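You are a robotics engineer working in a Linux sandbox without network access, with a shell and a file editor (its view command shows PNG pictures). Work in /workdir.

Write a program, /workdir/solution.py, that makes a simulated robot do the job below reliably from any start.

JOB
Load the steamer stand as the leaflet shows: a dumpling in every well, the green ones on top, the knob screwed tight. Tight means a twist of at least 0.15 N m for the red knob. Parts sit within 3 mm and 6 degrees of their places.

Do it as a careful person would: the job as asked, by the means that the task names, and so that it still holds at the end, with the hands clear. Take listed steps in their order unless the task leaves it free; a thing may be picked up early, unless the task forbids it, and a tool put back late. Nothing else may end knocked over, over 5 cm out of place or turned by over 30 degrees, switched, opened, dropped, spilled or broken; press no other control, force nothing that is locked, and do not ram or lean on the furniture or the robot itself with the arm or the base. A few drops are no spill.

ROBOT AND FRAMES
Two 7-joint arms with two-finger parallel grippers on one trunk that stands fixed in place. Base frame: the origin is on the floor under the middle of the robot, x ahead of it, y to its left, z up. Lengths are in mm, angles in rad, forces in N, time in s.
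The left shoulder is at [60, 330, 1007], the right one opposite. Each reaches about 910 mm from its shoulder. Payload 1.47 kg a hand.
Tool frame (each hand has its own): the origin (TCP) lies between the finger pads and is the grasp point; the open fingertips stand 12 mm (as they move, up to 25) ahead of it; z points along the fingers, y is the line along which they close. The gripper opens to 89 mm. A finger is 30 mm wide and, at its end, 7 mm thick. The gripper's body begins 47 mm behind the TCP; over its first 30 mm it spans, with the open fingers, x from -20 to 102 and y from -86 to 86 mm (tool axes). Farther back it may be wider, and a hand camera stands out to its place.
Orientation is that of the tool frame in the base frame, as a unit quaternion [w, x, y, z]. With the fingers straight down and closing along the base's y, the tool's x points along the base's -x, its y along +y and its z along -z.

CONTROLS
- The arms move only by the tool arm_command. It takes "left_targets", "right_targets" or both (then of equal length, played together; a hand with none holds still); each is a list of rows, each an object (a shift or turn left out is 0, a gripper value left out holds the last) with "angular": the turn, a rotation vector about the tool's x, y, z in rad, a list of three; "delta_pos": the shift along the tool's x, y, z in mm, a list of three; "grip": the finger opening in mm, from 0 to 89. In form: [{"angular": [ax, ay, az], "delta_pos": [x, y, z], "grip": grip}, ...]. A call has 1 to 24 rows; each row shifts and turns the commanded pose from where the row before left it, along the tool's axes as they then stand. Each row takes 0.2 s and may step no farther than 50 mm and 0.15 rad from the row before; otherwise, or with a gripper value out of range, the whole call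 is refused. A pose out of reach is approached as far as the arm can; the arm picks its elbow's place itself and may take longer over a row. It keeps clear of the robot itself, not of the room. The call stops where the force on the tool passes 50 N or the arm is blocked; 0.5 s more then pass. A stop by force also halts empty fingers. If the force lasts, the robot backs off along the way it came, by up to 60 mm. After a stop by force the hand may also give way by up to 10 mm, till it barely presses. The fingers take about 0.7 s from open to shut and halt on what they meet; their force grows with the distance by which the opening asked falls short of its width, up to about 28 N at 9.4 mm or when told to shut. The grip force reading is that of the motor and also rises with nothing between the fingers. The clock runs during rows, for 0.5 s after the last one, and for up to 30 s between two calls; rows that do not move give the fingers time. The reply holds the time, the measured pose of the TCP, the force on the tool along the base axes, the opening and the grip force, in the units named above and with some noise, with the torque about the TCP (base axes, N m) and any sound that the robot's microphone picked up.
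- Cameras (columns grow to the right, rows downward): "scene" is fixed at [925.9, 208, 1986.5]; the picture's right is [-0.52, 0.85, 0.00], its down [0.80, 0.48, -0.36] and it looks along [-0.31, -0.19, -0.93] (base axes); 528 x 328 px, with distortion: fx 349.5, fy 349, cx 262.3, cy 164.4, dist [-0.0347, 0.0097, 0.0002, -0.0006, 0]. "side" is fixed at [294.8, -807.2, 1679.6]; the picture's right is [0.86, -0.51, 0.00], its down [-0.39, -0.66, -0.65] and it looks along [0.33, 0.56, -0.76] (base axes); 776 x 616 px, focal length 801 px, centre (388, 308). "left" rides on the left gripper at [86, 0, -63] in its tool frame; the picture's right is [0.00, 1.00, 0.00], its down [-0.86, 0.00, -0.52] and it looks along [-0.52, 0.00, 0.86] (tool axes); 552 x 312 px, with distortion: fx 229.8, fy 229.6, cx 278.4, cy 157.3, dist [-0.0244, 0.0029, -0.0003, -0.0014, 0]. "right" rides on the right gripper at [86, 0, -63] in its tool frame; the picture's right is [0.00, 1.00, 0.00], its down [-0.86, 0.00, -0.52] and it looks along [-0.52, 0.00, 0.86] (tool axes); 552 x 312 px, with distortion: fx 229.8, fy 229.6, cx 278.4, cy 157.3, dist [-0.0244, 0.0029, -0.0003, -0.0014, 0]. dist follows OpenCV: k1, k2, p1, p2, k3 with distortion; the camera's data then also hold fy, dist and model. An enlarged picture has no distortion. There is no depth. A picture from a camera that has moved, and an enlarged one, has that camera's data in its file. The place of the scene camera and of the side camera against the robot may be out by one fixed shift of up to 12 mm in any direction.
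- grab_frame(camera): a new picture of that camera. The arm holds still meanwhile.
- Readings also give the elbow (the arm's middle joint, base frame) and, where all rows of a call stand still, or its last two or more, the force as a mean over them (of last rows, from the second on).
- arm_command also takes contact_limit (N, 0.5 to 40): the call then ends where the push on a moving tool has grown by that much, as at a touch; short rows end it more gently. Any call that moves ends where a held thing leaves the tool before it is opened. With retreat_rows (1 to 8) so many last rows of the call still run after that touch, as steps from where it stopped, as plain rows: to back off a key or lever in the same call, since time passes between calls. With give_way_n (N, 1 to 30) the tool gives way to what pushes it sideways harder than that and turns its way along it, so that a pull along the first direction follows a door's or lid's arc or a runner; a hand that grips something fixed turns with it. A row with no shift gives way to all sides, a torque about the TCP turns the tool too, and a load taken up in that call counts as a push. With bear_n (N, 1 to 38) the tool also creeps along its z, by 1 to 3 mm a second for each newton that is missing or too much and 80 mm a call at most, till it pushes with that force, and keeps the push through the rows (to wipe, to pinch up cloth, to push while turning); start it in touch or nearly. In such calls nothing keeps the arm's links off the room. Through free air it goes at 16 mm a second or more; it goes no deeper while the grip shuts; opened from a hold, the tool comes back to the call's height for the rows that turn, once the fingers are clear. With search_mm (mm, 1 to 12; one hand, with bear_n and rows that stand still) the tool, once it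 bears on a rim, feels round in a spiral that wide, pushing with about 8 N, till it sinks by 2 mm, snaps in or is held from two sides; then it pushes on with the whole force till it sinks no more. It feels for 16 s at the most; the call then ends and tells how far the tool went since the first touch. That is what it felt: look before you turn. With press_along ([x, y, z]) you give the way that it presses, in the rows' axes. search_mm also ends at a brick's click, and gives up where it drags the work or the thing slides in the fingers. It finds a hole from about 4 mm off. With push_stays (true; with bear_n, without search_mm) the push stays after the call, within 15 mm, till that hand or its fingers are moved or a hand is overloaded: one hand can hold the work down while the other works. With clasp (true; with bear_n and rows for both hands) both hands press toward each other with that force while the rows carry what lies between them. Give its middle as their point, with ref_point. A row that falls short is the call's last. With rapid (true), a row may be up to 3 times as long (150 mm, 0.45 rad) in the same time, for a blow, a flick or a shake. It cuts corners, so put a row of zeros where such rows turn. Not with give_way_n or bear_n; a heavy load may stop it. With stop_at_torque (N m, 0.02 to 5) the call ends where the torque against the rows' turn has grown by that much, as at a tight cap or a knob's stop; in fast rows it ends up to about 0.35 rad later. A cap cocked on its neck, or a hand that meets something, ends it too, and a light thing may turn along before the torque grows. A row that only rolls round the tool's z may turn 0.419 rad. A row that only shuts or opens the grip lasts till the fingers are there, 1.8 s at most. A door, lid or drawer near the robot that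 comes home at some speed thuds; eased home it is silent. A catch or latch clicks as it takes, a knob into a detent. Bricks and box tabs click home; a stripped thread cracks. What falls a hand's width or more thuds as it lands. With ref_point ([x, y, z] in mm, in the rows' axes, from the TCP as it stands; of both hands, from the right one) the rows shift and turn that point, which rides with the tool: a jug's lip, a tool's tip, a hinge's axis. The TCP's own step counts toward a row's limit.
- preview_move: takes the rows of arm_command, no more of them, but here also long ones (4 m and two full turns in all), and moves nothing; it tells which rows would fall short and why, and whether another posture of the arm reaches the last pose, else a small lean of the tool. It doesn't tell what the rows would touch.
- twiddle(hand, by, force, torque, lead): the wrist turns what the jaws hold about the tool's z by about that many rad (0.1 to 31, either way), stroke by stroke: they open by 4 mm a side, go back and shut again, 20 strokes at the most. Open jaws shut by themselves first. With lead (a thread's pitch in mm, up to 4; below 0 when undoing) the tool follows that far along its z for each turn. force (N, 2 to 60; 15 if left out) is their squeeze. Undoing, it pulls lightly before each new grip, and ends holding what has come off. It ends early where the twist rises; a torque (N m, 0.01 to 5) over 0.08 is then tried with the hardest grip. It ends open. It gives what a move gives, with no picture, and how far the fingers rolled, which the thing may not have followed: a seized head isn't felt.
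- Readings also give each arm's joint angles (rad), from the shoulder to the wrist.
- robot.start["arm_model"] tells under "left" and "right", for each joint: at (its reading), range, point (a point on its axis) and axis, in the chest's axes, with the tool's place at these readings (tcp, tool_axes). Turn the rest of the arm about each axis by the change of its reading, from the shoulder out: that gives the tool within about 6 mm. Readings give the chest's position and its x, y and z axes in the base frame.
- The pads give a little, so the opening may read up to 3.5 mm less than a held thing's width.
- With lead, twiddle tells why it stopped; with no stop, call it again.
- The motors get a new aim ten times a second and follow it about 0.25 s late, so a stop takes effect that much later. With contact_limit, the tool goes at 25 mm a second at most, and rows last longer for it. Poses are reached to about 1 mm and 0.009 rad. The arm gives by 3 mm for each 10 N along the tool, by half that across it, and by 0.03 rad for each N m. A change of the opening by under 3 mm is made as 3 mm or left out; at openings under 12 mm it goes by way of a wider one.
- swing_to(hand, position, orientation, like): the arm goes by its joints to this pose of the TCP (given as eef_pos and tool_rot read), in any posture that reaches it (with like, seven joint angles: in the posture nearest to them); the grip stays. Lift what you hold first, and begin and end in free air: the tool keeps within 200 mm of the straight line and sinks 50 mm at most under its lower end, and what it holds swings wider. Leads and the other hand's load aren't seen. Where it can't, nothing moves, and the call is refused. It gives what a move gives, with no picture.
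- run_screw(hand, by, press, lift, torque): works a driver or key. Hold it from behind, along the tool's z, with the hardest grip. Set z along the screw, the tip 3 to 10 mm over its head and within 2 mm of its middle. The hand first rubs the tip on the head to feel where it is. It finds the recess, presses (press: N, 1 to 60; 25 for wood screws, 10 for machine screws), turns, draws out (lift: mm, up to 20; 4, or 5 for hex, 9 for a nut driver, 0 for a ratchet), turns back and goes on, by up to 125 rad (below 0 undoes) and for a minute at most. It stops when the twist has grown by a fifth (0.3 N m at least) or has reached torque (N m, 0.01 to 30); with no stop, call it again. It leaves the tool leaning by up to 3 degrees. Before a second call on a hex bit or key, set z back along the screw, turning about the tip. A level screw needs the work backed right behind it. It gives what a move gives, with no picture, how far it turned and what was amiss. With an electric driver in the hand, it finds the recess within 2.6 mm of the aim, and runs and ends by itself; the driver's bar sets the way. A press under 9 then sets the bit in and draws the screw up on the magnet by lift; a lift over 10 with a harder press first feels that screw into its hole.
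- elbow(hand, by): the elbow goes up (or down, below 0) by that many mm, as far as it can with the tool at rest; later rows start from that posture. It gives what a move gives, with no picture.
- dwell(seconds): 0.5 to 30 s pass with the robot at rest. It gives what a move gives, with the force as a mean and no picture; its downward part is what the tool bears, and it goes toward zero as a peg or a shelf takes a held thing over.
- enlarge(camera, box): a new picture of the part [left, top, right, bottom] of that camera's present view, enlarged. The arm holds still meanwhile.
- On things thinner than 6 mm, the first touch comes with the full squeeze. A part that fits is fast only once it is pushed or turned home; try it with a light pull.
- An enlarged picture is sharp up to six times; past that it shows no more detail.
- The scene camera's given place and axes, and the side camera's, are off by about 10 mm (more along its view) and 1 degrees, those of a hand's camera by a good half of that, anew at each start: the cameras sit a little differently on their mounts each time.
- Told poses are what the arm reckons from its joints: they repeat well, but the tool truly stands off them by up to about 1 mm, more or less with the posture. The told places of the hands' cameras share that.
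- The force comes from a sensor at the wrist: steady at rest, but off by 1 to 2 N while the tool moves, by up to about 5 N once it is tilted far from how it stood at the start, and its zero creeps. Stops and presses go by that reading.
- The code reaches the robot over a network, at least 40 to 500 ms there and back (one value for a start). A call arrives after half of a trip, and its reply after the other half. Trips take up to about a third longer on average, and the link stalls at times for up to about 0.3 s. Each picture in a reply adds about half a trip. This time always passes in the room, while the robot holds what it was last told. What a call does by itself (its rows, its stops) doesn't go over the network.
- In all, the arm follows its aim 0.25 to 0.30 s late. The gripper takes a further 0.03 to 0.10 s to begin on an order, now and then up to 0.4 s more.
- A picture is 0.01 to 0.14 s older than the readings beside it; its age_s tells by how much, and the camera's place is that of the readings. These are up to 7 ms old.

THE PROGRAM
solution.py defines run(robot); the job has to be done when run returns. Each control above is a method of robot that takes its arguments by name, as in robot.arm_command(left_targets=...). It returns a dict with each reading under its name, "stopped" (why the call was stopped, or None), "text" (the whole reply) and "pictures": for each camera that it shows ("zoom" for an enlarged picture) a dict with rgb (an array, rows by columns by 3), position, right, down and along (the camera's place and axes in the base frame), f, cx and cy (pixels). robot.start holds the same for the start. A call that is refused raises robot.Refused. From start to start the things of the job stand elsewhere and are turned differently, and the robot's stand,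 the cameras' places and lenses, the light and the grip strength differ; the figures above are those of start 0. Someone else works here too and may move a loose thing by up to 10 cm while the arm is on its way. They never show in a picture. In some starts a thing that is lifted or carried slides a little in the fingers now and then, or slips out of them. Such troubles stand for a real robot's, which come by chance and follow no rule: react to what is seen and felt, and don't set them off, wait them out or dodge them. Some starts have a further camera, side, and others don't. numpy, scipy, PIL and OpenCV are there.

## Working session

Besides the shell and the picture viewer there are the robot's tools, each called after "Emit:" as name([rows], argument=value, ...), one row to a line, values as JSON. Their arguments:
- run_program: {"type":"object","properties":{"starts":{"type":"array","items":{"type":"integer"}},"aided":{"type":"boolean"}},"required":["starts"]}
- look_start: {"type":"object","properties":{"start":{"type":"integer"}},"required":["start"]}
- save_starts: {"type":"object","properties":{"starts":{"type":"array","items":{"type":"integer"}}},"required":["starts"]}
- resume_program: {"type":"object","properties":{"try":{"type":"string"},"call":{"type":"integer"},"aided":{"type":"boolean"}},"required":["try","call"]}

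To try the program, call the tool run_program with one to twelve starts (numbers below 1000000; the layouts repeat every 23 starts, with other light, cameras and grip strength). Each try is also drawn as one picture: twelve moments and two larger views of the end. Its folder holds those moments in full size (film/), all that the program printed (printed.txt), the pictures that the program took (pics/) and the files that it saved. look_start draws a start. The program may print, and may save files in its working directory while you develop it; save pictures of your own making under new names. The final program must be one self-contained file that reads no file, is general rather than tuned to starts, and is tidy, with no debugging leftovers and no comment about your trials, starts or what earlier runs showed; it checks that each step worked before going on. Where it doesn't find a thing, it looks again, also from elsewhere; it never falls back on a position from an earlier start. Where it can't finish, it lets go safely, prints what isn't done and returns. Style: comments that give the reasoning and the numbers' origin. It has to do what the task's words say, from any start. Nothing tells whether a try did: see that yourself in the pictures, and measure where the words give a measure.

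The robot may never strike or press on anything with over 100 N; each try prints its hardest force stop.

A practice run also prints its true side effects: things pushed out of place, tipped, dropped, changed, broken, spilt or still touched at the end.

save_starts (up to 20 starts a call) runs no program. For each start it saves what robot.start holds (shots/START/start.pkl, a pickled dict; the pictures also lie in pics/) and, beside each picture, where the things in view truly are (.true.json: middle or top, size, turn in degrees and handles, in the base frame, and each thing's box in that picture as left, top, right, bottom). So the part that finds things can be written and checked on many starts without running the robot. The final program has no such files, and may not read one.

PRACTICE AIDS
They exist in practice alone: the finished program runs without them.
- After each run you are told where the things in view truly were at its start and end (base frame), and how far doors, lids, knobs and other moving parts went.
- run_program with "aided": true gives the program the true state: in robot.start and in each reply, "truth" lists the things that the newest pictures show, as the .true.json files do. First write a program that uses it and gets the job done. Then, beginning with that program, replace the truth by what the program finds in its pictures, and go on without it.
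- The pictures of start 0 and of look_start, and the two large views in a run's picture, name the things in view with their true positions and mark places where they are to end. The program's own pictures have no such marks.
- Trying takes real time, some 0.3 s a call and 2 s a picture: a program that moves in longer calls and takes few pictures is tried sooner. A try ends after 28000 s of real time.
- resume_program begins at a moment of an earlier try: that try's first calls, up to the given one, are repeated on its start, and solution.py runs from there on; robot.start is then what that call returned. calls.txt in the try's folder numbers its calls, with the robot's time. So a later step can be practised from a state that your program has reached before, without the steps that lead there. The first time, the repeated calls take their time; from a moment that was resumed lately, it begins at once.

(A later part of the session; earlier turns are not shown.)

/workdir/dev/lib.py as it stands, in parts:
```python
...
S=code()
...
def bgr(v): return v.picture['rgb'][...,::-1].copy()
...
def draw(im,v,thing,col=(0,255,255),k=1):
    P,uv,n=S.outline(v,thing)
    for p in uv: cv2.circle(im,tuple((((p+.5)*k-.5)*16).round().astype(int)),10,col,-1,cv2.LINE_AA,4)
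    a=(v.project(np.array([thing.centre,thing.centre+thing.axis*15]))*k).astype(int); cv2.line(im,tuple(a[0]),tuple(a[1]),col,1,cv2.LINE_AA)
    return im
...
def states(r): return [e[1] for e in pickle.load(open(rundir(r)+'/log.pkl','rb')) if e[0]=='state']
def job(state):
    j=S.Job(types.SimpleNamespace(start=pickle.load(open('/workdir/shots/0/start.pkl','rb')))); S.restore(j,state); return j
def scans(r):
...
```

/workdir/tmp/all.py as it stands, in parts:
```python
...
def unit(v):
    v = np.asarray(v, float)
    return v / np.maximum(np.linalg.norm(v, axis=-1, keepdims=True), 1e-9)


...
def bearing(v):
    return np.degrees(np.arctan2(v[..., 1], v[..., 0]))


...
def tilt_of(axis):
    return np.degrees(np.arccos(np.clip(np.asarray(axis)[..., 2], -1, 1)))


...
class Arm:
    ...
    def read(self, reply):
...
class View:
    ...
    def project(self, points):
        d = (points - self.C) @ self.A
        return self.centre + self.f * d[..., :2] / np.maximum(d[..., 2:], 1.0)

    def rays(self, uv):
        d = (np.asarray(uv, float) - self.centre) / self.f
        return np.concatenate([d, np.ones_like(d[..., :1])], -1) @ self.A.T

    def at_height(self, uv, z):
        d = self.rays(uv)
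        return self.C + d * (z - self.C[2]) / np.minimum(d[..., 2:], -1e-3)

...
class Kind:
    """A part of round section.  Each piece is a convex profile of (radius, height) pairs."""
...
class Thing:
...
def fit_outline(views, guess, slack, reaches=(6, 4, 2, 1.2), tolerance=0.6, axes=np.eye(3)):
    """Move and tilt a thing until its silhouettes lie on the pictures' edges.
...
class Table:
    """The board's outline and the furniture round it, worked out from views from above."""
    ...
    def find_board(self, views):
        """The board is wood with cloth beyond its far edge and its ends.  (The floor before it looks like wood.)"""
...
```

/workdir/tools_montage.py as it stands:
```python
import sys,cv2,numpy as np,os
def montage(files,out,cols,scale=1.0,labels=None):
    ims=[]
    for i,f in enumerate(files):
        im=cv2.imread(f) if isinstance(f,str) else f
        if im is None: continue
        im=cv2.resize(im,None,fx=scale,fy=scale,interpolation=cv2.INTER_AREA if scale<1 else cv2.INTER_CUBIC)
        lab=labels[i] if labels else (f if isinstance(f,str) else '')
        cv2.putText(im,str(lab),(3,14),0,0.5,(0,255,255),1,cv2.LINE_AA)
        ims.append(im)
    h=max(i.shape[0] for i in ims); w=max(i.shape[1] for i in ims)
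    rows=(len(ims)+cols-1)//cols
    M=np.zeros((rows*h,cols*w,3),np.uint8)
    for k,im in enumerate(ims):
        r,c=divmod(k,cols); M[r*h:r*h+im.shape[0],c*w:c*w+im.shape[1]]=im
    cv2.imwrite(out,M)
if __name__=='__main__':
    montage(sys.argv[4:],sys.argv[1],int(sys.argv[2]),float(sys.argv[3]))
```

```bash
cd /workdir && sed -n 290,540p src/g_job.py; cat dev/lib.py; cat dev/map.py; cat dev/fits.py
```

```text
        self.loose.remove(thing)
        arm.held, self.plan = thing.seen_from(arm.at, arm.at_R), plan
        if kind is not PLATE:      # the pads centre it, and square it up
            axis = unit(arm.held.axis * [1, 0, 1])
            flip = kind in SPACERS and (plan.R @ axis) @ plan.goal.axis < 0
            arm.held = replace(arm.held, centre=arm.held.centre * [1, 0, 1], frame=swing(-axis if flip else axis))
        self.withdraw(arm, step=12)

    @staticmethod
    def gripped(arm, kind):
        grip = GRIPS[kind]
        return abs(arm.gap - grip.width) < 4 and arm.squeeze > (0.8 if kind in DUMPLINGS else 10)

    def withdraw(self, arm, step=25):
        if arm.way_out is not None:
            arm.line(arm.way_out, step=step, rest=2)
            arm.way_out = None

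    def view_held(self, arm):
        """Measure how the part sits in the fingers now: it may have slid, and a plate droops."""
        kind, guess = arm.held.kind, arm.held.carried(arm.at, arm.at_R)
        if kind is PLATE:
            view = arm.camera.shoot([0, 60, 300, 312] if arm.held.centre[1] < 0 else [252, 60, 552, 312])
            fit = fit_vents([view], guess, (5, 3, 8, 8, 8), 16)
            found = fit.match >= 8
        else:
            view = self.snap(arm, guess.centre, max(kind.radius, kind.height / 2) + 10)
            squash = 1 - arm.gap / (2 * kind.radius) if kind in DUMPLINGS else 0
            guess.frame = (np.eye(3) - squash * np.outer(arm.at_R[:, 1], arm.at_R[:, 1])) @ guess.frame
            fit = fit_outline([view], guess, (3, 0.4, 3, 6), axes=arm.at_R)
            fit.frame = swing(unit(fit.axis))
            found = fit.match > 0.4
        held = fit.seen_from(arm.at, arm.at_R)
        dbg('  held', held.centre, 'moved', held.centre - arm.held.centre, 'turn', np.degrees(np.cross(arm.held.axis, held.axis)), round(fit.match, 2), arm.gap, off(fit)); LOG.append(('fit', 'held', [view.n], pack(fit)))  #DBG
        if not found:
            raise Trouble(f"the {kind.name} is not in the fingers as it should be")
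        arm.held = held

    @staticmethod
    def aim(arm, goal, R):
        """The tool pose near orientation R that puts the held part at the goal."""
        held = arm.held
        pivot = np.cross(R @ held.axis, goal.axis)
        if held.kind not in DUMPLINGS or np.linalg.norm(pivot) > 0.2:       # a dumpling settles by itself
            R = Rotation.from_rotvec(pivot).as_matrix() @ R
        if held.kind is PLATE:     # its goal's frame is that of the grasp, between two wells
            R = turn(UP, wrap(bearing(goal.frame[:, 0]) + 45 - bearing(R @ held.frame[:, 0]), 90)) @ R
        return goal.centre - R @ held.centre, R

    def lower(self, arm, goal, R):
        """From above the goal, set the held part down, let go and draw back."""
        p, R = self.aim(arm, goal, R)
        arm.way_out = np.r_[p[:2], arm.p[2]]
        if self.room().clearance(arm, p[None], R[None], hand_boxes(GRIPS[goal.kind].opening))[0] < -1:
            raise Trouble(f"no room for the fingers to set the {goal.kind.name} down")
        arm.follow([arm.way_out, p + 16 * UP], [R, R], step=20)
        if not arm.creep(p + 0.7 * UP, step=2) and arm.at[2] > p[2] + 7:
            raise Trouble(f"something is in the way of the {goal.kind.name}")
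        dbg('  lowered', arm.at - p, arm.force)  #DBG
        self.let_go(arm)

    def let_go(self, arm):
        arm.grip(GRIPS[arm.held.kind].opening)
        arm.held = None
        self.withdraw(arm)

    def set_aside(self, plan):
        arm, goal = plan.arm, plan.goal
        self.travel(arm, self.aim(arm, goal, plan.R)[0] + 50 * UP, plan.R)
        self.view_held(arm)
        self.lower(arm, goal, plan.R)
        self.loose.append(replace(goal, match=1.0, sure=goal.kind is PLATE,
                                  frame=goal.frame @ turn(UP, 45)))

    def fill_well(self, plan):
        arm, goal = plan.arm, plan.goal
        self.travel(arm, self.aim(arm, goal, plan.R)[0] + BACK * UP, plan.R)
        self.view_held(arm)
        view = self.snap(arm, self.tier.centre, PLATE.radius)
        plate = fit_vents([view], self.tier, (4, 4, 0.3, 0.3, 3), 8)
        if plate.match < 4:        # the rod may hide the last free well
            plate = fit_outline([view], self.tier, (4, 4, 0.3, 0.3), (6, 4, 2), 1.2)
        well = min(plate.place(WELLS), key=lambda well: apart(well, goal.centre))
        dbg('  well', well, (well - goal.centre)[:2], plate.match); LOG.append(('fit', 'well', [view.n], pack(plate)))  #DBG
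        if plate.match < 0.35:
            raise Lost("the well is not where it was")
        goal = standing(goal.kind, well, well[2])
        self.lower(arm, goal, plan.R)
        view = self.snap(arm, goal.centre, 32)
        fit = fit_outline([view], goal, (4, 4, 0.3, 0.3))
        dbg('  placed', fit.centre - goal.centre, round(fit.match, 2), off(fit)); LOG.append(('fit', 'placed', [view.n], pack(fit)))  #DBG
        if fit.match < 0.55 or apart(fit.centre, goal.centre) > 2.5:
            self.loose.append(replace(fit, match=1.0, sure=False))
            raise Trouble(f"the {goal.kind.name} does not sit in the middle of its well")
        self.load.append(replace(fit, frame=np.eye(3)))

    def view_rod(self, arm, R):
        """Find the rod's tip with the hand in its working orientation, so that the arm's errors cancel."""
        tip = np.r_[self.stand.centre[:2], ROD_TOP]
        # 18 degrees off the tool's axis, the camera sees past the fingers and what they hold.
        self.travel(arm, arm.tucked(tip - R @ [37, 0, 88], R), R)
        rim = self.tier or self.stand
        view = self.snap(arm, rim.centre, rim.kind.radius + 15)
        fit = fit_outline([view], rim, (10, 10, 0.3, 0.3), (12, 8, 4, 2), 1.2)
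        dbg('  rim', fit.centre - rim.centre, round(fit.match, 2), off(fit)); LOG.append(('fit', 'rim', [view.n], pack(fit)))  #DBG
        if fit.match < 0.25:
            raise Lost("the stand is not where it was")
        guess = standing(ROD, fit.centre, ROD_TOP - ROD.height)
        view = arm.camera.shoot_at(guess.centre + 8 * UP, 22)
        fit = fit_outline([view], guess, (2, 2, 0.2, 0.2), (3.5, 2.5, 1.5, 1), 0.4)
        dbg('  rod', fit.centre - guess.centre, round(fit.match, 2), fit.centre); LOG.append(('fit', 'rod', [view.n], pack(fit)))  #DBG
        self.shift_stand((fit if fit.match > 0.4 else guess).centre)

    def thread(self, plan):
        """Put the held part over the rod's tip and lead it down."""
        arm, kind = plan.arm, plan.goal.kind
        self.view_rod(arm, plan.R)
        self.view_held(arm)
        goal = replace(plan.goal, centre=np.r_[self.stand.centre[:2], plan.goal.centre[2]])
        p, R = self.aim(arm, goal, plan.R)
        touch = p + UP * (ROD_TOP - goal.bottom())          # the tool's place where the part meets the tip
        self.travel(arm, touch + 15 * UP, R)
        arm.way_out = arm.p
        if kind is KNOB:
            return self.screw(arm, touch)
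        for miss in [np.zeros(3), *ring(1.8, 4), *ring(3.2, 6, 30)]:
            arm.line(touch + miss + 5 * UP, step=10)
            entered = arm.creep(touch + miss - 11 * UP, step=1.3)
            if entered and kind is PLATE:      # a plate gives way in the fingers rather than be felt
                held = arm.held
                self.view_held(arm)
                entered, arm.held = held.centre[2] - arm.held.centre[2] < 4, held
            dbg('  enter', miss[:2], entered, arm.at - touch, arm.force)  #DBG
            if entered:
                break
            arm.line(touch + miss + 5 * UP, step=10)
        else:
            raise Trouble(f"the {kind.name} does not go over the rod")
        p, arm.way_out = p + miss, arm.way_out + miss
        if arm.creep(p + 8 * UP, step=5, limit=6):
            arm.creep(p + UP, step=2)
        dbg('  down', arm.at - p, arm.force)  #DBG
        arm.grip(GRIPS[kind].opening)
        arm.held = None
        self.load.append(self.seat(kind))
        arm.line(arm.p + UP * min(BACK, arm.way_out[2] - arm.p[2]), step=20, rest=2)
        self.check_seat(arm)
        self.withdraw(arm)

    def check_seat(self, arm):
        seat = self.load[-1]
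        view = arm.camera.shoot_at(seat.centre, seat.kind.radius + 18)
        if seat.kind is PLATE:
            fit = fit_vents([view], seat, (2, 2, 5, 3, 10))
            self.load[-1] = standing(PLATE, fit.centre, seat.bottom(), bearing(fit.frame[:, 0]))
        else:
            fit = fit_outline([view], seat, (0.7, 0.7, 5, 0.3))
        dbg('  seated', fit.centre - seat.centre, round(fit.match, 2), 'tilt', round(tilt_of(fit.axis), 1), 'yaw', round(bearing(fit.frame[:, 0]), 1), off(fit)); LOG.append(('fit', 'seated', [view.n], pack(fit)))  #DBG

    def screw(self, arm, touch):
        arm.line(touch + 4 * UP, step=10)
        arm.creep(touch - 8 * UP, step=1)
        dbg('  knob on', arm.at - touch, arm.force)  #DBG
        for _ in range(6):
            reply = arm.read(self.robot.twiddle(hand=arm.name, by=25, force=15, torque=0.25, lead=1.25))
            dbg('  twiddle', reply["stopped"], arm.at - touch, arm.gap, reply["text"][:600])  #DBG
            if reply["stopped"]:
                break
        arm.p, arm.R, arm.held = arm.at, arm.at_R, None
        self.load.append(self.seat(KNOB))
        self.withdraw(arm)
        self.check_seat(arm)

    def attempt(self, kind):
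        """One move towards the leaflet's next step: it may only bring the part to a better place."""
        arm = next((arm for arm in self.arms if arm.held), None)
        if arm:
            plan = (redirect(self.plan, self.room(), self.final_goals(kind)) if self.plan.final else None) or redirect(
                self.plan, self.room(), self.spare_goals(arm.held, True))
        else:
            t0 = time.time()  #DBG
            plan = self.choose(kind)
            dbg(len(self.load) + 1, kind.name, plan.arm.name, plan.thing.centre.round(), 'tilt', round(tilt_of(plan.thing.axis)), 'pitch', plan.hold.pitch, np.round(plan.hold.spot, 1), 'final' if plan.final else ('aside', plan.goal.centre.round(), round(tilt_of(plan.goal.axis))), 'mark', round(plan.mark, 1), 'clock', plan.arm.clock, 'plan', round(time.time() - t0, 1))  #DBG
            self.pick(plan)
        if not plan.final:
            self.set_aside(plan)
        elif kind in DUMPLINGS:
            self.fill_well(plan)
        else:
            self.thread(plan)

    def recover(self, trouble):
        for arm in self.arms:
            if arm.held is None and arm.way_out is not None:
                arm.grip(max(arm.opening, arm.gap + 8))
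            self.withdraw(arm)
            if arm.held and not self.gripped(arm, arm.held.kind):
                arm.held, trouble = None, Lost()
        if isinstance(trouble, Lost):
            self.survey()

    def work(self):
        if not restore(self):  #DBG
         self.survey(self.get_bearings())
        for done, kind in enumerate(LEAFLET):
            if done < len(self.load): continue  #DBG
            for _ in range(8):
                dump(self)  #DBG
                try:
                    self.attempt(kind)
                except Trouble as trouble:
                    print(f"Step {done + 1}: {trouble}.")
                    self.recover(trouble)
                if len(self.load) > done:
                    break
            else:
                raise Trouble(f"the {kind.name} could not be put on")
        for arm in self.arms:
            self.park(arm)


def pack(t): return t and dict(t.__dict__, kind=t.kind.name)  #DBG
def unpack(d): return d and Thing(**dict(d, kind={k.name: k for k in (*SMALL, PLATE, FOOT, ROD)}[d['kind']]))  #DBG
def dump(j): LOG.append(('state', dict(table=j.table.__dict__, loose=[pack(t) for t in j.loose], load=[pack(t) for t in j.load], stand=pack(j.stand), clock=max(a.clock for a in j.arms), arms=[({k: v for k, v in a.__dict__.items() if k not in ('robot', 'camera', 'held')}, {k: v for k, v in a.camera.__dict__.items() if k not in ('arm', 'lens')}, {k: v for k, v in a.camera.lens.items() if k != 'rgb'}, pack(a.held)) for a in j.arms])))  #DBG
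def restore(j, d=None):  #DBG
    d = d or globals().get('RESUME')  #DBG
    if not d: return False  #DBG
    j.table.__dict__.update(d['table']); j.loose, j.load, j.stand = [unpack(t) for t in d['loose']], [unpack(t) for t in d['load']], unpack(d['stand'])  #DBG
    for a, (A, C, lens, held) in zip(j.arms, d['arms']): a.__dict__.update(A); a.camera.__dict__.update(C); a.camera.lens = lens; a.held = unpack(held)  #DBG
    return True  #DBG
def off(t):  #DBG
    T = next((e[1] for e in LOG[:-4:-1] if e[0] == 'truth'), None)  #DBG
    if not T: return ''  #DBG
    b = min(T, key=lambda b: np.linalg.norm((t.centre - b['centre'])[:2]) + .3 * abs(t.centre[2] - b['centre'][2]) + 50 * (b['name'].split()[-1] != t.kind.name.split()[-1]))  #DBG
    return f"<{t.centre - b['centre']} {b['tilt']} {b['yaw']}>" if np.linalg.norm((t.centre - b['centre'])[:2]) < 25 else ''  #DBG
def run(robot):
    t0 = time.time()  #DBG
    if robot.start['clock'] > 0:  #DBG
        globals()['RESUME'] = pickle.load(open('/workdir/tmp/state.pkl', 'rb')); robot.start = pickle.load(open('/workdir/shots/0/start.pkl', 'rb'))  #DBG
    try:  #DBG
        Job(robot).work()
    except Exception: traceback.print_exc(file=__import__('sys').stdout)  #DBG
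    finally:  #DBG
        pickle.dump(LOG, open('log.pkl', 'wb')); print('real', round(time.time() - t0))  #DBG
import sys,glob,json,pickle,types,os
sys.path.insert(0,'/workdir')
from tools_montage import montage
import numpy as np, cv2
def code():
    m=types.ModuleType('sol'); sys.modules['sol']=m
    src=''.join(open(f).read() for f in sorted(glob.glob('/workdir/src/*.py')))
    open('/workdir/tmp/all.py','w').write(src)
    exec(compile(src,'/workdir/tmp/all.py','exec'),m.__dict__); return m
S=code()
def rundir(r):
    return r if os.path.isdir(r) else sorted(glob.glob(f'/workdir/runs/{r}*'))[0]
def load(r,only=None):
    "views of a run"
    d=rundir(r); L=pickle.load(open(d+'/log.pkl','rb')); files=sorted(glob.glob(d+'/pics/*_zoom.png'),key=lambda f:int(os.path.basename(f).split('_')[0])); V=[]
    for n,(e,f) in enumerate(zip([e[1] for e in L if e[0]=='pic'],files)):
        if only is not None and n not in only: V.append(None); continue
        pic=json.load(open(f[:-3]+'json')); pic['rgb']=cv2.imread(f)[...,::-1].copy()
        cam=types.SimpleNamespace(told_place=e['told'],place=e['place'],axes=e['axes'],tint=e.get('tint',np.array([.3,-.3,4.4])),pad_give=1.5)
        v=S.View(pic,cam,e['gap']); v.meta=e; v.n=n; V.append(v)
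    return V,L
def bgr(v): return v.picture['rgb'][...,::-1].copy()
def truth(start):
    T={}
    for f in glob.glob(f'/workdir/shots/{start%23}/pics/*.true.json'):
        for t in json.load(open(f))['things']: T[t['name'],tuple(t['centre'])]=t
    return list(T.values())

def draw(im,v,thing,col=(0,255,255),k=1):
    P,uv,n=S.outline(v,thing)
    for p in uv: cv2.circle(im,tuple((((p+.5)*k-.5)*16).round().astype(int)),10,col,-1,cv2.LINE_AA,4)
    a=(v.project(np.array([thing.centre,thing.centre+thing.axis*15]))*k).astype(int); cv2.line(im,tuple(a[0]),tuple(a[1]),col,1,cv2.LINE_AA)
    return im
RUNS=['014_start1','014_start4','014_start8','014_start10','015_start25','015_start28','015_start32','015_start41','015_start42','015_start44']
def survey(r):
    V,L=load('runs/'+r); V=[v for v in V if v.meta['by'].endswith('/run')]
    for h in('left','right'):
        W=[v for v in V if v.meta['hand']==h]; cam=W[0].camera
        for v in W: v.camera=cam
        S.measure_tint(cam,[v for v in W if v.C[0]>500])
    return V

def states(r): return [e[1] for e in pickle.load(open(rundir(r)+'/log.pkl','rb')) if e[0]=='state']
def job(state):
    j=S.Job(types.SimpleNamespace(start=pickle.load(open('/workdir/shots/0/start.pkl','rb')))); S.restore(j,state); return j
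def scans(r):
    "list of (zoom views, wide views) for each survey of a job run"
    L=pickle.load(open(rundir(r)+'/log.pkl','rb')); P=[e[1] for e in L if e[0]=='pic']
    idx=[i for i,e in enumerate(P) if e['by'].split('/')[-1] in('scan','get_bearings')]
    V,_=load(r,set(idx)); out=[]
    for i in idx:
        if not out or i-last>5: out.append(([],[]))
        last=i; out[-1][int(V[i].f<300)].append(V[i])
    for Z,W in out:
        for h in('left','right'):
            A=[v for v in Z+W if v.meta['hand']==h]
            if not A: continue
            for v in A: v.camera=A[-1].camera
            S.measure_tint(A[-1].camera,[v for v in A if v.C[0]>500 and v.f>300])
    return out
from lib import *
def plot(j,k=1):
    F=j.table.furniture
    im=np.zeros((600,1600,3),np.uint8); px=lambda p:(int(800-p[1]),int(1000-p[0]))
    cm=cv2.applyColorMap(np.arange(256,dtype=np.uint8)[:,None],cv2.COLORMAP_JET)[:,0]
    for b in F[np.argsort(F[:,2])]: cv2.circle(im,px(b),2 if b[2]<807 else 4,cm[int(min(255,(b[2]-759)))].tolist(),-1)
    for b in j.table.rim: cv2.circle(im,px(b),1,(0,80,160),-1)
    for p in j.loose+[j.stand]: cv2.circle(im,px(p.centre),int(p.kind.radius),(255,255,255),1)
    return im
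if __name__=='__main__':
    montage([plot(job(states(r)[0])) for r in sys.argv[1:]],'tmp/m1.png',1,.9,sys.argv[1:])
    Z,W=scans(sys.argv[1])[0]; montage([bgr(w) for w in W],'tmp/m2.png',4,.75)
"usage: fits.py run what [from] [count] : draws logged fits"
from lib import *
r=sys.argv[1]; what=sys.argv[2].split(','); a=int(sys.argv[3]) if len(sys.argv)>3 else 0; n=int(sys.argv[4]) if len(sys.argv)>4 else 12
K={k.name:k for k in (*S.SMALL,S.PLATE,S.FOOT,S.ROD)}
L=pickle.load(open(rundir(r)+'/log.pkl','rb')); F=[e for e in L if e[0]=='fit' and (e[1] in what or 'all' in what)][a:][:n]
V,_=load(r,{i for e in F for i in e[2]}); ims=[]; lab=[]
for e in F:
    t=S.Thing(K[e[3]['kind']],e[3]['centre'],e[3]['frame'])
    for i in e[2]:
        v=V[i]; im=draw(bgr(v),v,t)
        if t.kind is S.PLATE:
            for p in v.project(t.place(S.VENTS.reshape(-1,3))): cv2.circle(im,tuple((p*16).round().astype(int)),16,(0,0,255),-1,cv2.LINE_AA,4)
        im=cv2.resize(im,(400,228),interpolation=cv2.INTER_AREA)
        ims.append(im); lab.append(f"{i} {e[1]} {e[3]['match']:.2f}")
montage(ims,'tmp/m1.png',4,1,lab)
```

View /workdir/start0/pics/000_side.png

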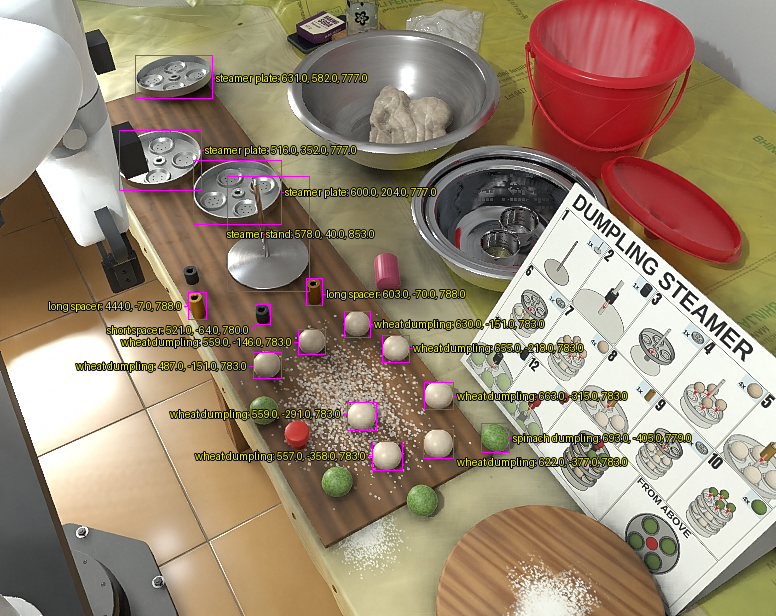

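```bash
cd /workdir && ls runs shots | head -80; python3 dev/map.py 020_start0 020_start6; cat dev/t1.py; cat dev/build.py
```

```text
runs:
002_start1
004_start0
005_start0
006_start0
007_start0
008_start4
009_start0
010_start0
011_start0
012_start0
013_start0
013_start10
013_start2
013_start7
014_start1
014_start10
014_start4
014_start8
015_start25
015_start28
015_start32
015_start41
015_start42
015_start44
016_start0
017_start0
018_start0
019_start0
019_start6
020_start0
020_start6
021_start1
021_start18
021_start4

shots:
0
1
10
11
12
13
14
15
16
17
18
19
2
20
21
22
3
4
5
6
7
8
9
def work(self):
    self.survey(self.get_bearings()); dump(self)
    R_=self.robot
    def show(a,w,r=None): dbg(w,a.joints.round(2),a.elbow.round(),(a.at-a.p).round(1),a.clock, r and r['text'].split('\n')[0][:200])
    a=self.arms[1]
    show(a,'parked')
    r=a.read(R_.elbow(hand='right',by=150)); show(a,'elbow',r)
    q=Rotation.from_matrix(a.R).as_quat()[[3,0,1,2]]
    r=a.read(R_.swing_to(hand='right',position=a.p.tolist(),orientation=q.tolist(),like=[-.42,-.37,0,2.22,0,1.28,-1.46])); show(a,'swing',r)
    T=[e[1] for e in LOG if e[0]=='truth']
    odd=[t for t in self.loose if t.kind in DUMPLINGS and self.table.inset(t.centre)<19]
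    odd+=[t for t in self.loose if t.kind in DUMPLINGS and t not in odd][:1]
    for t in odd:
        room=self.room(t); chosen=[]
        for k in range(3):
            opts=[]
            for slant,d in (72,170),(62,170),(45,170):
                ps,Rs=a.camera.pose_for(t.centre,d,TURNS,slant)
                marks=room.rate(a,ps,Rs,60,np.tile(-UP,(len(ps),1)),12,5)
                for p,R,yaw,m in zip(ps,Rs,TURNS,marks):
                    if m>-np.inf: opts.append((m-(72-slant)/8-8*room.hidden(t,p+R@a.camera.place)+min([abs(wrap(yaw-y)) for y in chosen]+[75])/15,p,R,yaw,slant))
            m,p,R,yaw,slant=max(opts,key=lambda o:o[0]); chosen.append(yaw)
            try: self.travel(a,p,R,60)
            except Trouble as e: dbg('T',e); continue
            j0=a.joints[2]; c0=a.clock
            if abs(j0)>.3: a.read(R_.elbow(hand='right',by=150))
            v=self.snap(a,t.centre,30); LOG.append(('fit','look',[v.n],pack(t)))
            dbg(t.centre.round(),yaw,slant,round(m,1),'j3',j0,'->',a.joints[1:3],(a.at-a.p).round(1),round(a.clock-c0,1))
Job.work=work
import glob,sys,re
src=''.join(open(f).read() for f in sorted(glob.glob('/workdir/src/*.py')))
if 'final' in sys.argv:
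    src=''.join(l for l in src.splitlines(True) if not l.rstrip().endswith('#DBG'))
for a in sys.argv[1:]:
    if a.endswith('.py'): src+=open(a).read()
open('/workdir/solution.py','w').write(src.rstrip()+'\n'); compile(src,'s','exec'); print(len(src.splitlines()),'lines')
```

View /workdir/tmp/m1.png

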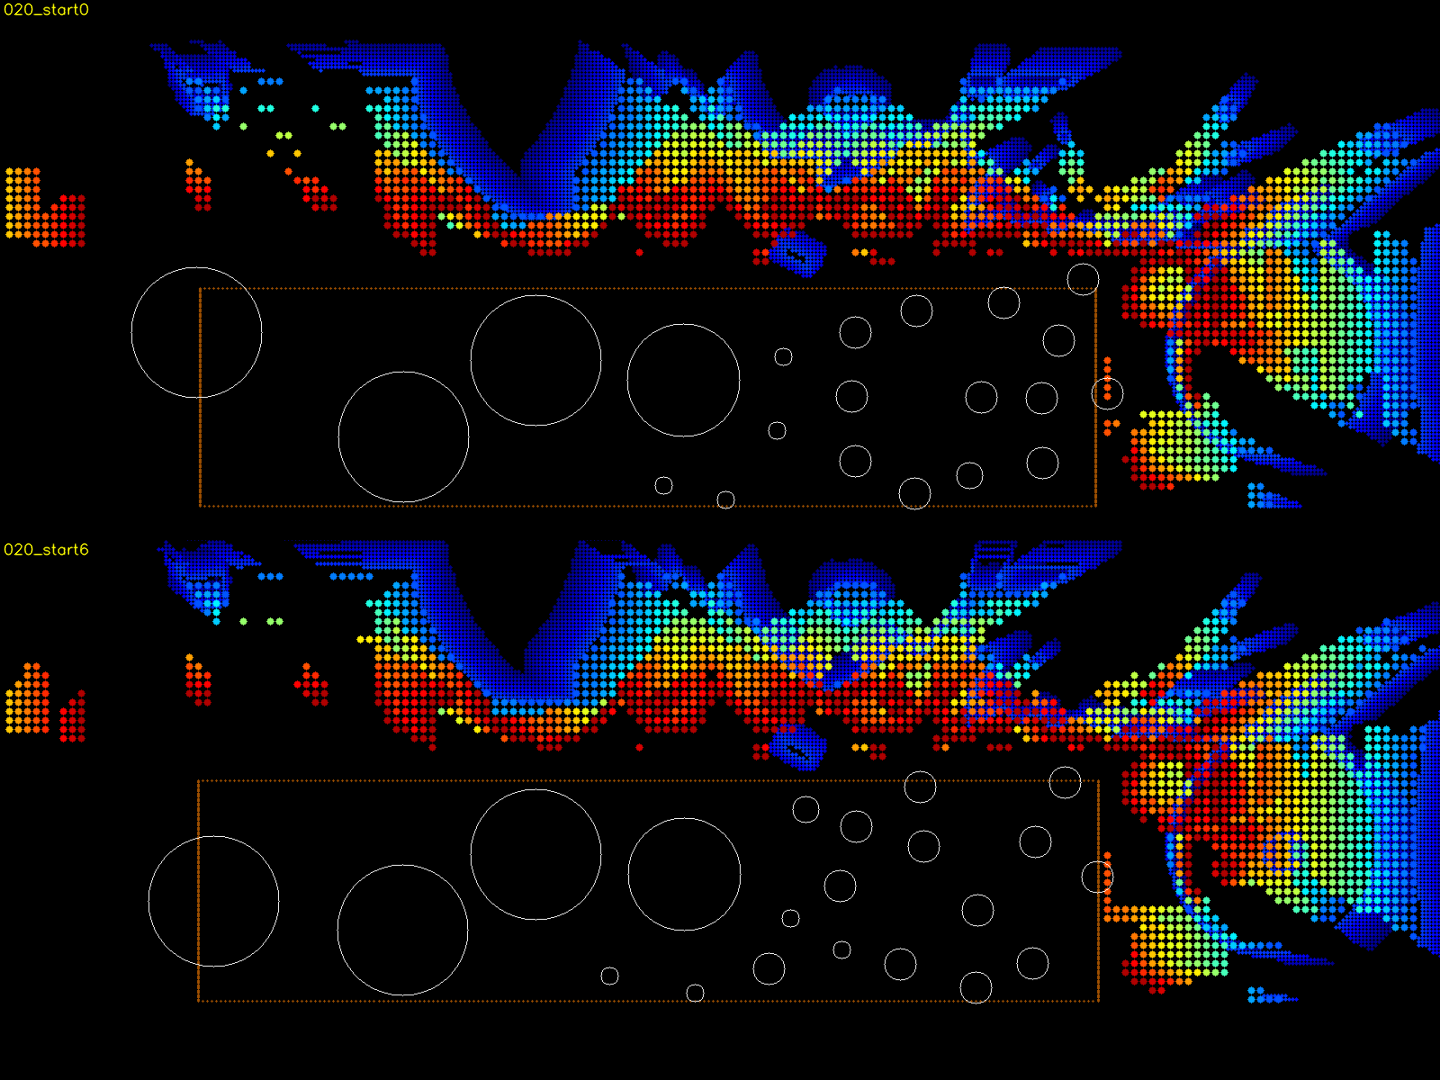

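View /workdir/tmp/m2.png

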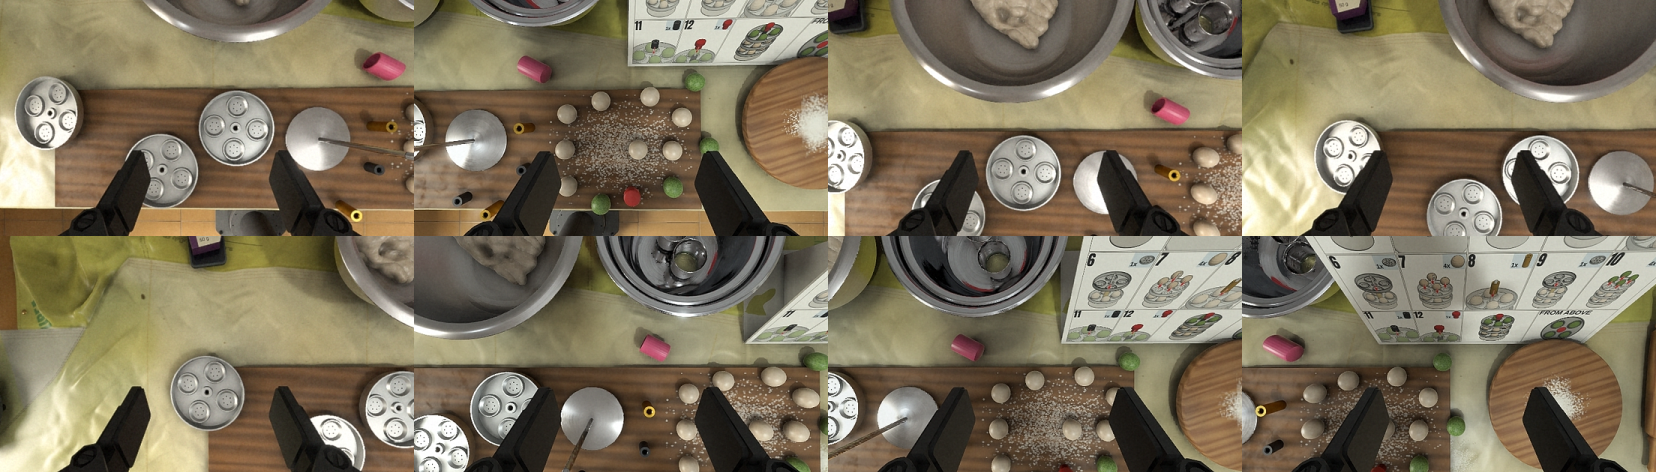

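```bash
cd /workdir && cat > dev/f1.py <<'E'
from lib import *
Z,W=scans('020_start0')[0]; j=job(states('020_start0')[0]); print(j.table.middle,j.stand.centre)
ims=[]
for name,c,r,z in ('big',(920,200),185,870),('small',(905,-100),140,860),('roll',(610,-615),120,804):
    best=None
    for dz in(-20,0,20):
      for rr in np.arange(r-24,r+25,6):
        for dx in (-15,0,15):
            K=S.Kind('b',[[(rr,1)]]); t=S.Thing(K,np.array([c[0]+dx,c[1],z+dz],float),np.eye(3))
            f=S.fit_outline(W,t,(30,30,30,.1),(25,15,8,4,2),1.5)
            if best is None or f.match>best.match: best=f
    print(name,best.centre,best.kind.radius,best.match,'front',best.centre[0]-best.kind.radius-j.table.middle[0]-124, best.centre[2]-759)
    globals()[name]=best
for v in W[2:]:
    im=bgr(v)
    for t in big,small,roll: draw(im,v,t)
    ims.append(im)
montage(ims,'tmp/m1.png',3,1)
E
python3 dev/f1.py
```

```text
[558.75  80.  ] [577.94  40.13 775.  ]
big [913.24 215.23 868.86] 185 0.8449950609777858 front 45.48647616869084 109.8621964682826
small [ 891.27 -111.    873.87] 116 0.6312768451076116 front 92.52258303230235 114.86936472001173
roll [ 608.14 -622.34  788.27] 126 0.8007774698929289 front -200.60895719727785 29.267306882403886
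```

View /workdir/tmp/m1.png

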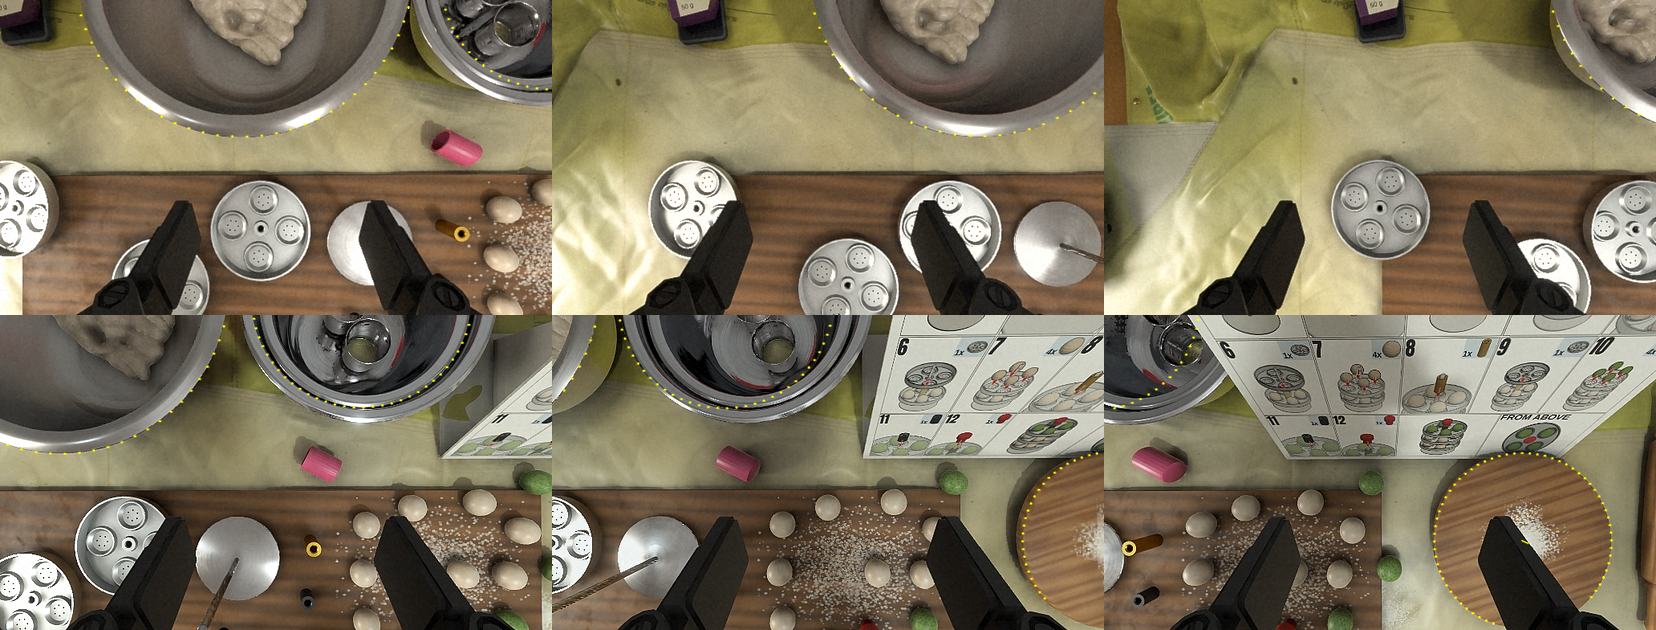

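```bash
cd /workdir && cat > dev/f2.py <<'E'
from lib import *
Z,W=scans('020_start0')[0]; j=job(states('020_start0')[0])
def plane(v,a,b):
    r=v.rays(np.array([a,b],float)); return S.unit(np.cross(*r))
n1=plane(W[5],(441,141),(551,31)); n2=plane(W[7],(183,141),(86,15))
d=S.unit(np.cross(n1,n2)); print(d, S.tilt_of(d*np.sign(d[2])))
print(W[5].at_height((441,141),759),W[7].at_height((183,141),759),W[6].at_height((865-552,141),759),W[7].at_height((1550-1104,143),759), j.table.middle[0]+124)
print([v.C for v in W])
E
python3 dev/f2.py
```

```text
[0.5  0.06 0.86] 30.541944237854434
[ 731.72 -277.55  759.  ] [ 733.03 -270.62  759.  ] [ 731.44 -277.49  759.  ] [ 727.81 -684.73  759.  ] 682.75
[array([ 618.39,  254.66, 1108.49]), array([ 619.16, -264.9 , 1109.36]), array([ 705.06,  174.77, 1108.68]), array([ 705.36,  374.77, 1109.28]), array([ 705.46,  575.08, 1109.08]), array([ 706.44,  -23.54, 1108.66]), array([ 706.33, -224.73, 1108.87]), array([ 706.93, -424.52, 1108.97])]
```

```bash
cd /workdir && cat > dev/f3.py <<'E'
from lib import *
ims=[]
for r in ['020_start6','021_start1','021_start18','021_start4']:
    Z,W=scans(r)[0]; j=job(states(r)[0]); m=j.table.middle; print(r,m,S.bearing(j.table.axes[:,0]),j.stand.centre[:2]-m)
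    o=np.r_[m-[558.75,80],0]
    for v in (W[2],W[5],W[7]):
        im=bgr(v)
        for c,rr in ((913.2,215.2,868.9),185),((891.3,-111,873.9),116),((608.1,-622.3,788.3),126):
            draw(im,v,S.Thing(S.Kind('b',[[(rr,1)]]),c+o,np.eye(3)))
        for p in v.project(np.linspace((731.5,-277,759),(728,-685,759),30)+o): cv2.circle(im,tuple(p.astype(int)),1,(0,0,255),-1)
        ims.append(im)
montage(ims,'tmp/m1.png',3,.9)
E
python3 dev/f3.py
```

```text
020_start6 [610.  80.] 0.0 [ 18.59 -40.35]
021_start1 [556.19 137.01] -0.8303146362304688 [ 21.93 -47.27]Traceback (most recent call last):
  File "/workdir/dev/f3.py", line 4, in <module>
    Z,W=scans(r)[0]; j=job(states(r)[0]); m=j.table.middle; print(r,m,S.bearing(j.table.axes[:,0]),j.stand.centre[:2]-m)
                           ~~~~~~~~~^^^
IndexError: list index out of range
```

View /workdir/tmp/m1.png

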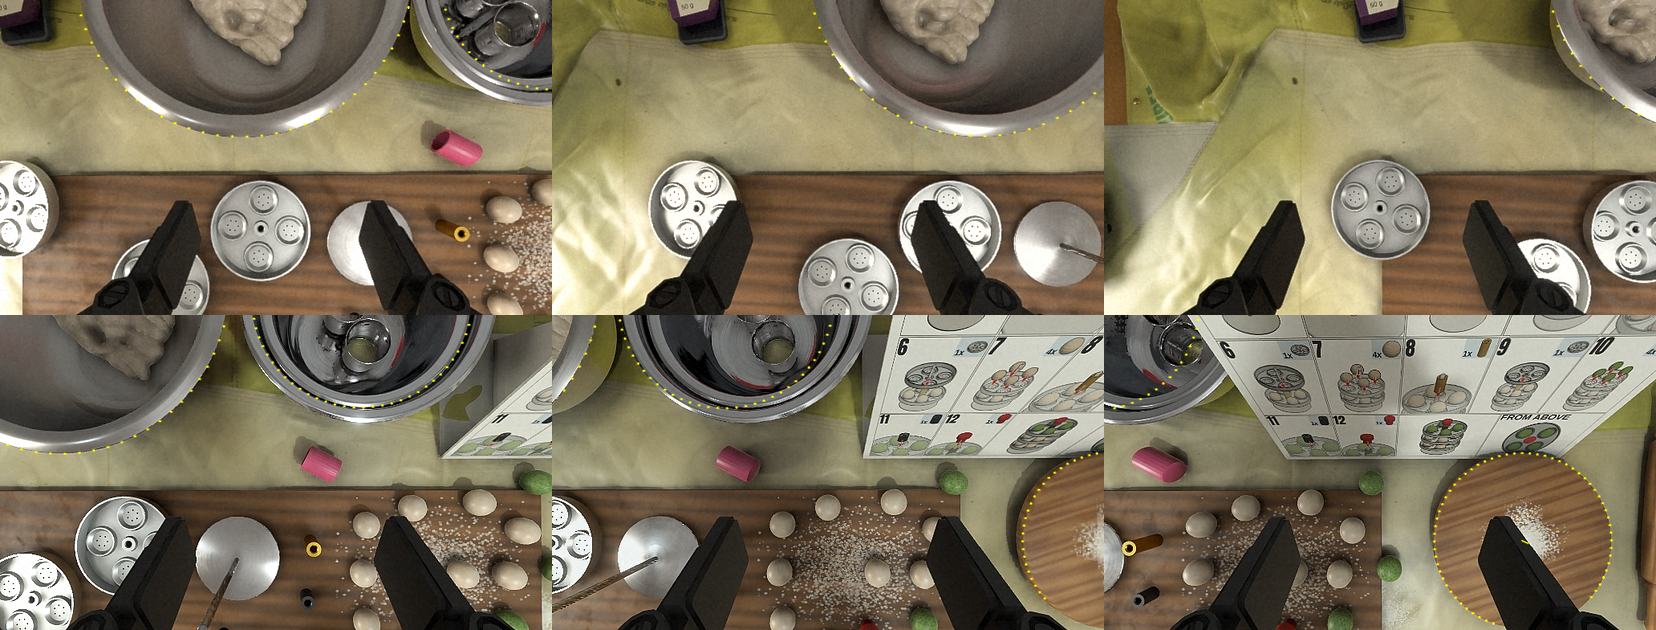

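```bash
cd /workdir && python3 - <<'E'
import re
s=open('dev/f3.py').read()
s=s.replace("j=job(states(r)[0]); m=j.table.middle; print(r,m,S.bearing(j.table.axes[:,0]),j.stand.centre[:2]-m)","T=S.Table(); T.find_board(Z+W); m=T.middle; print(r,m,S.bearing(T.axes[:,0]))")
open('dev/f3.py','w').write(s)
E
python3 dev/f3.py
```

```text
020_start6 [607.5  80. ] 0.0
021_start1 [557.5 130. ] 0.0
021_start18 [602.5  87.5] 0.0
021_start4 [657.5  80. ] 0.0
```

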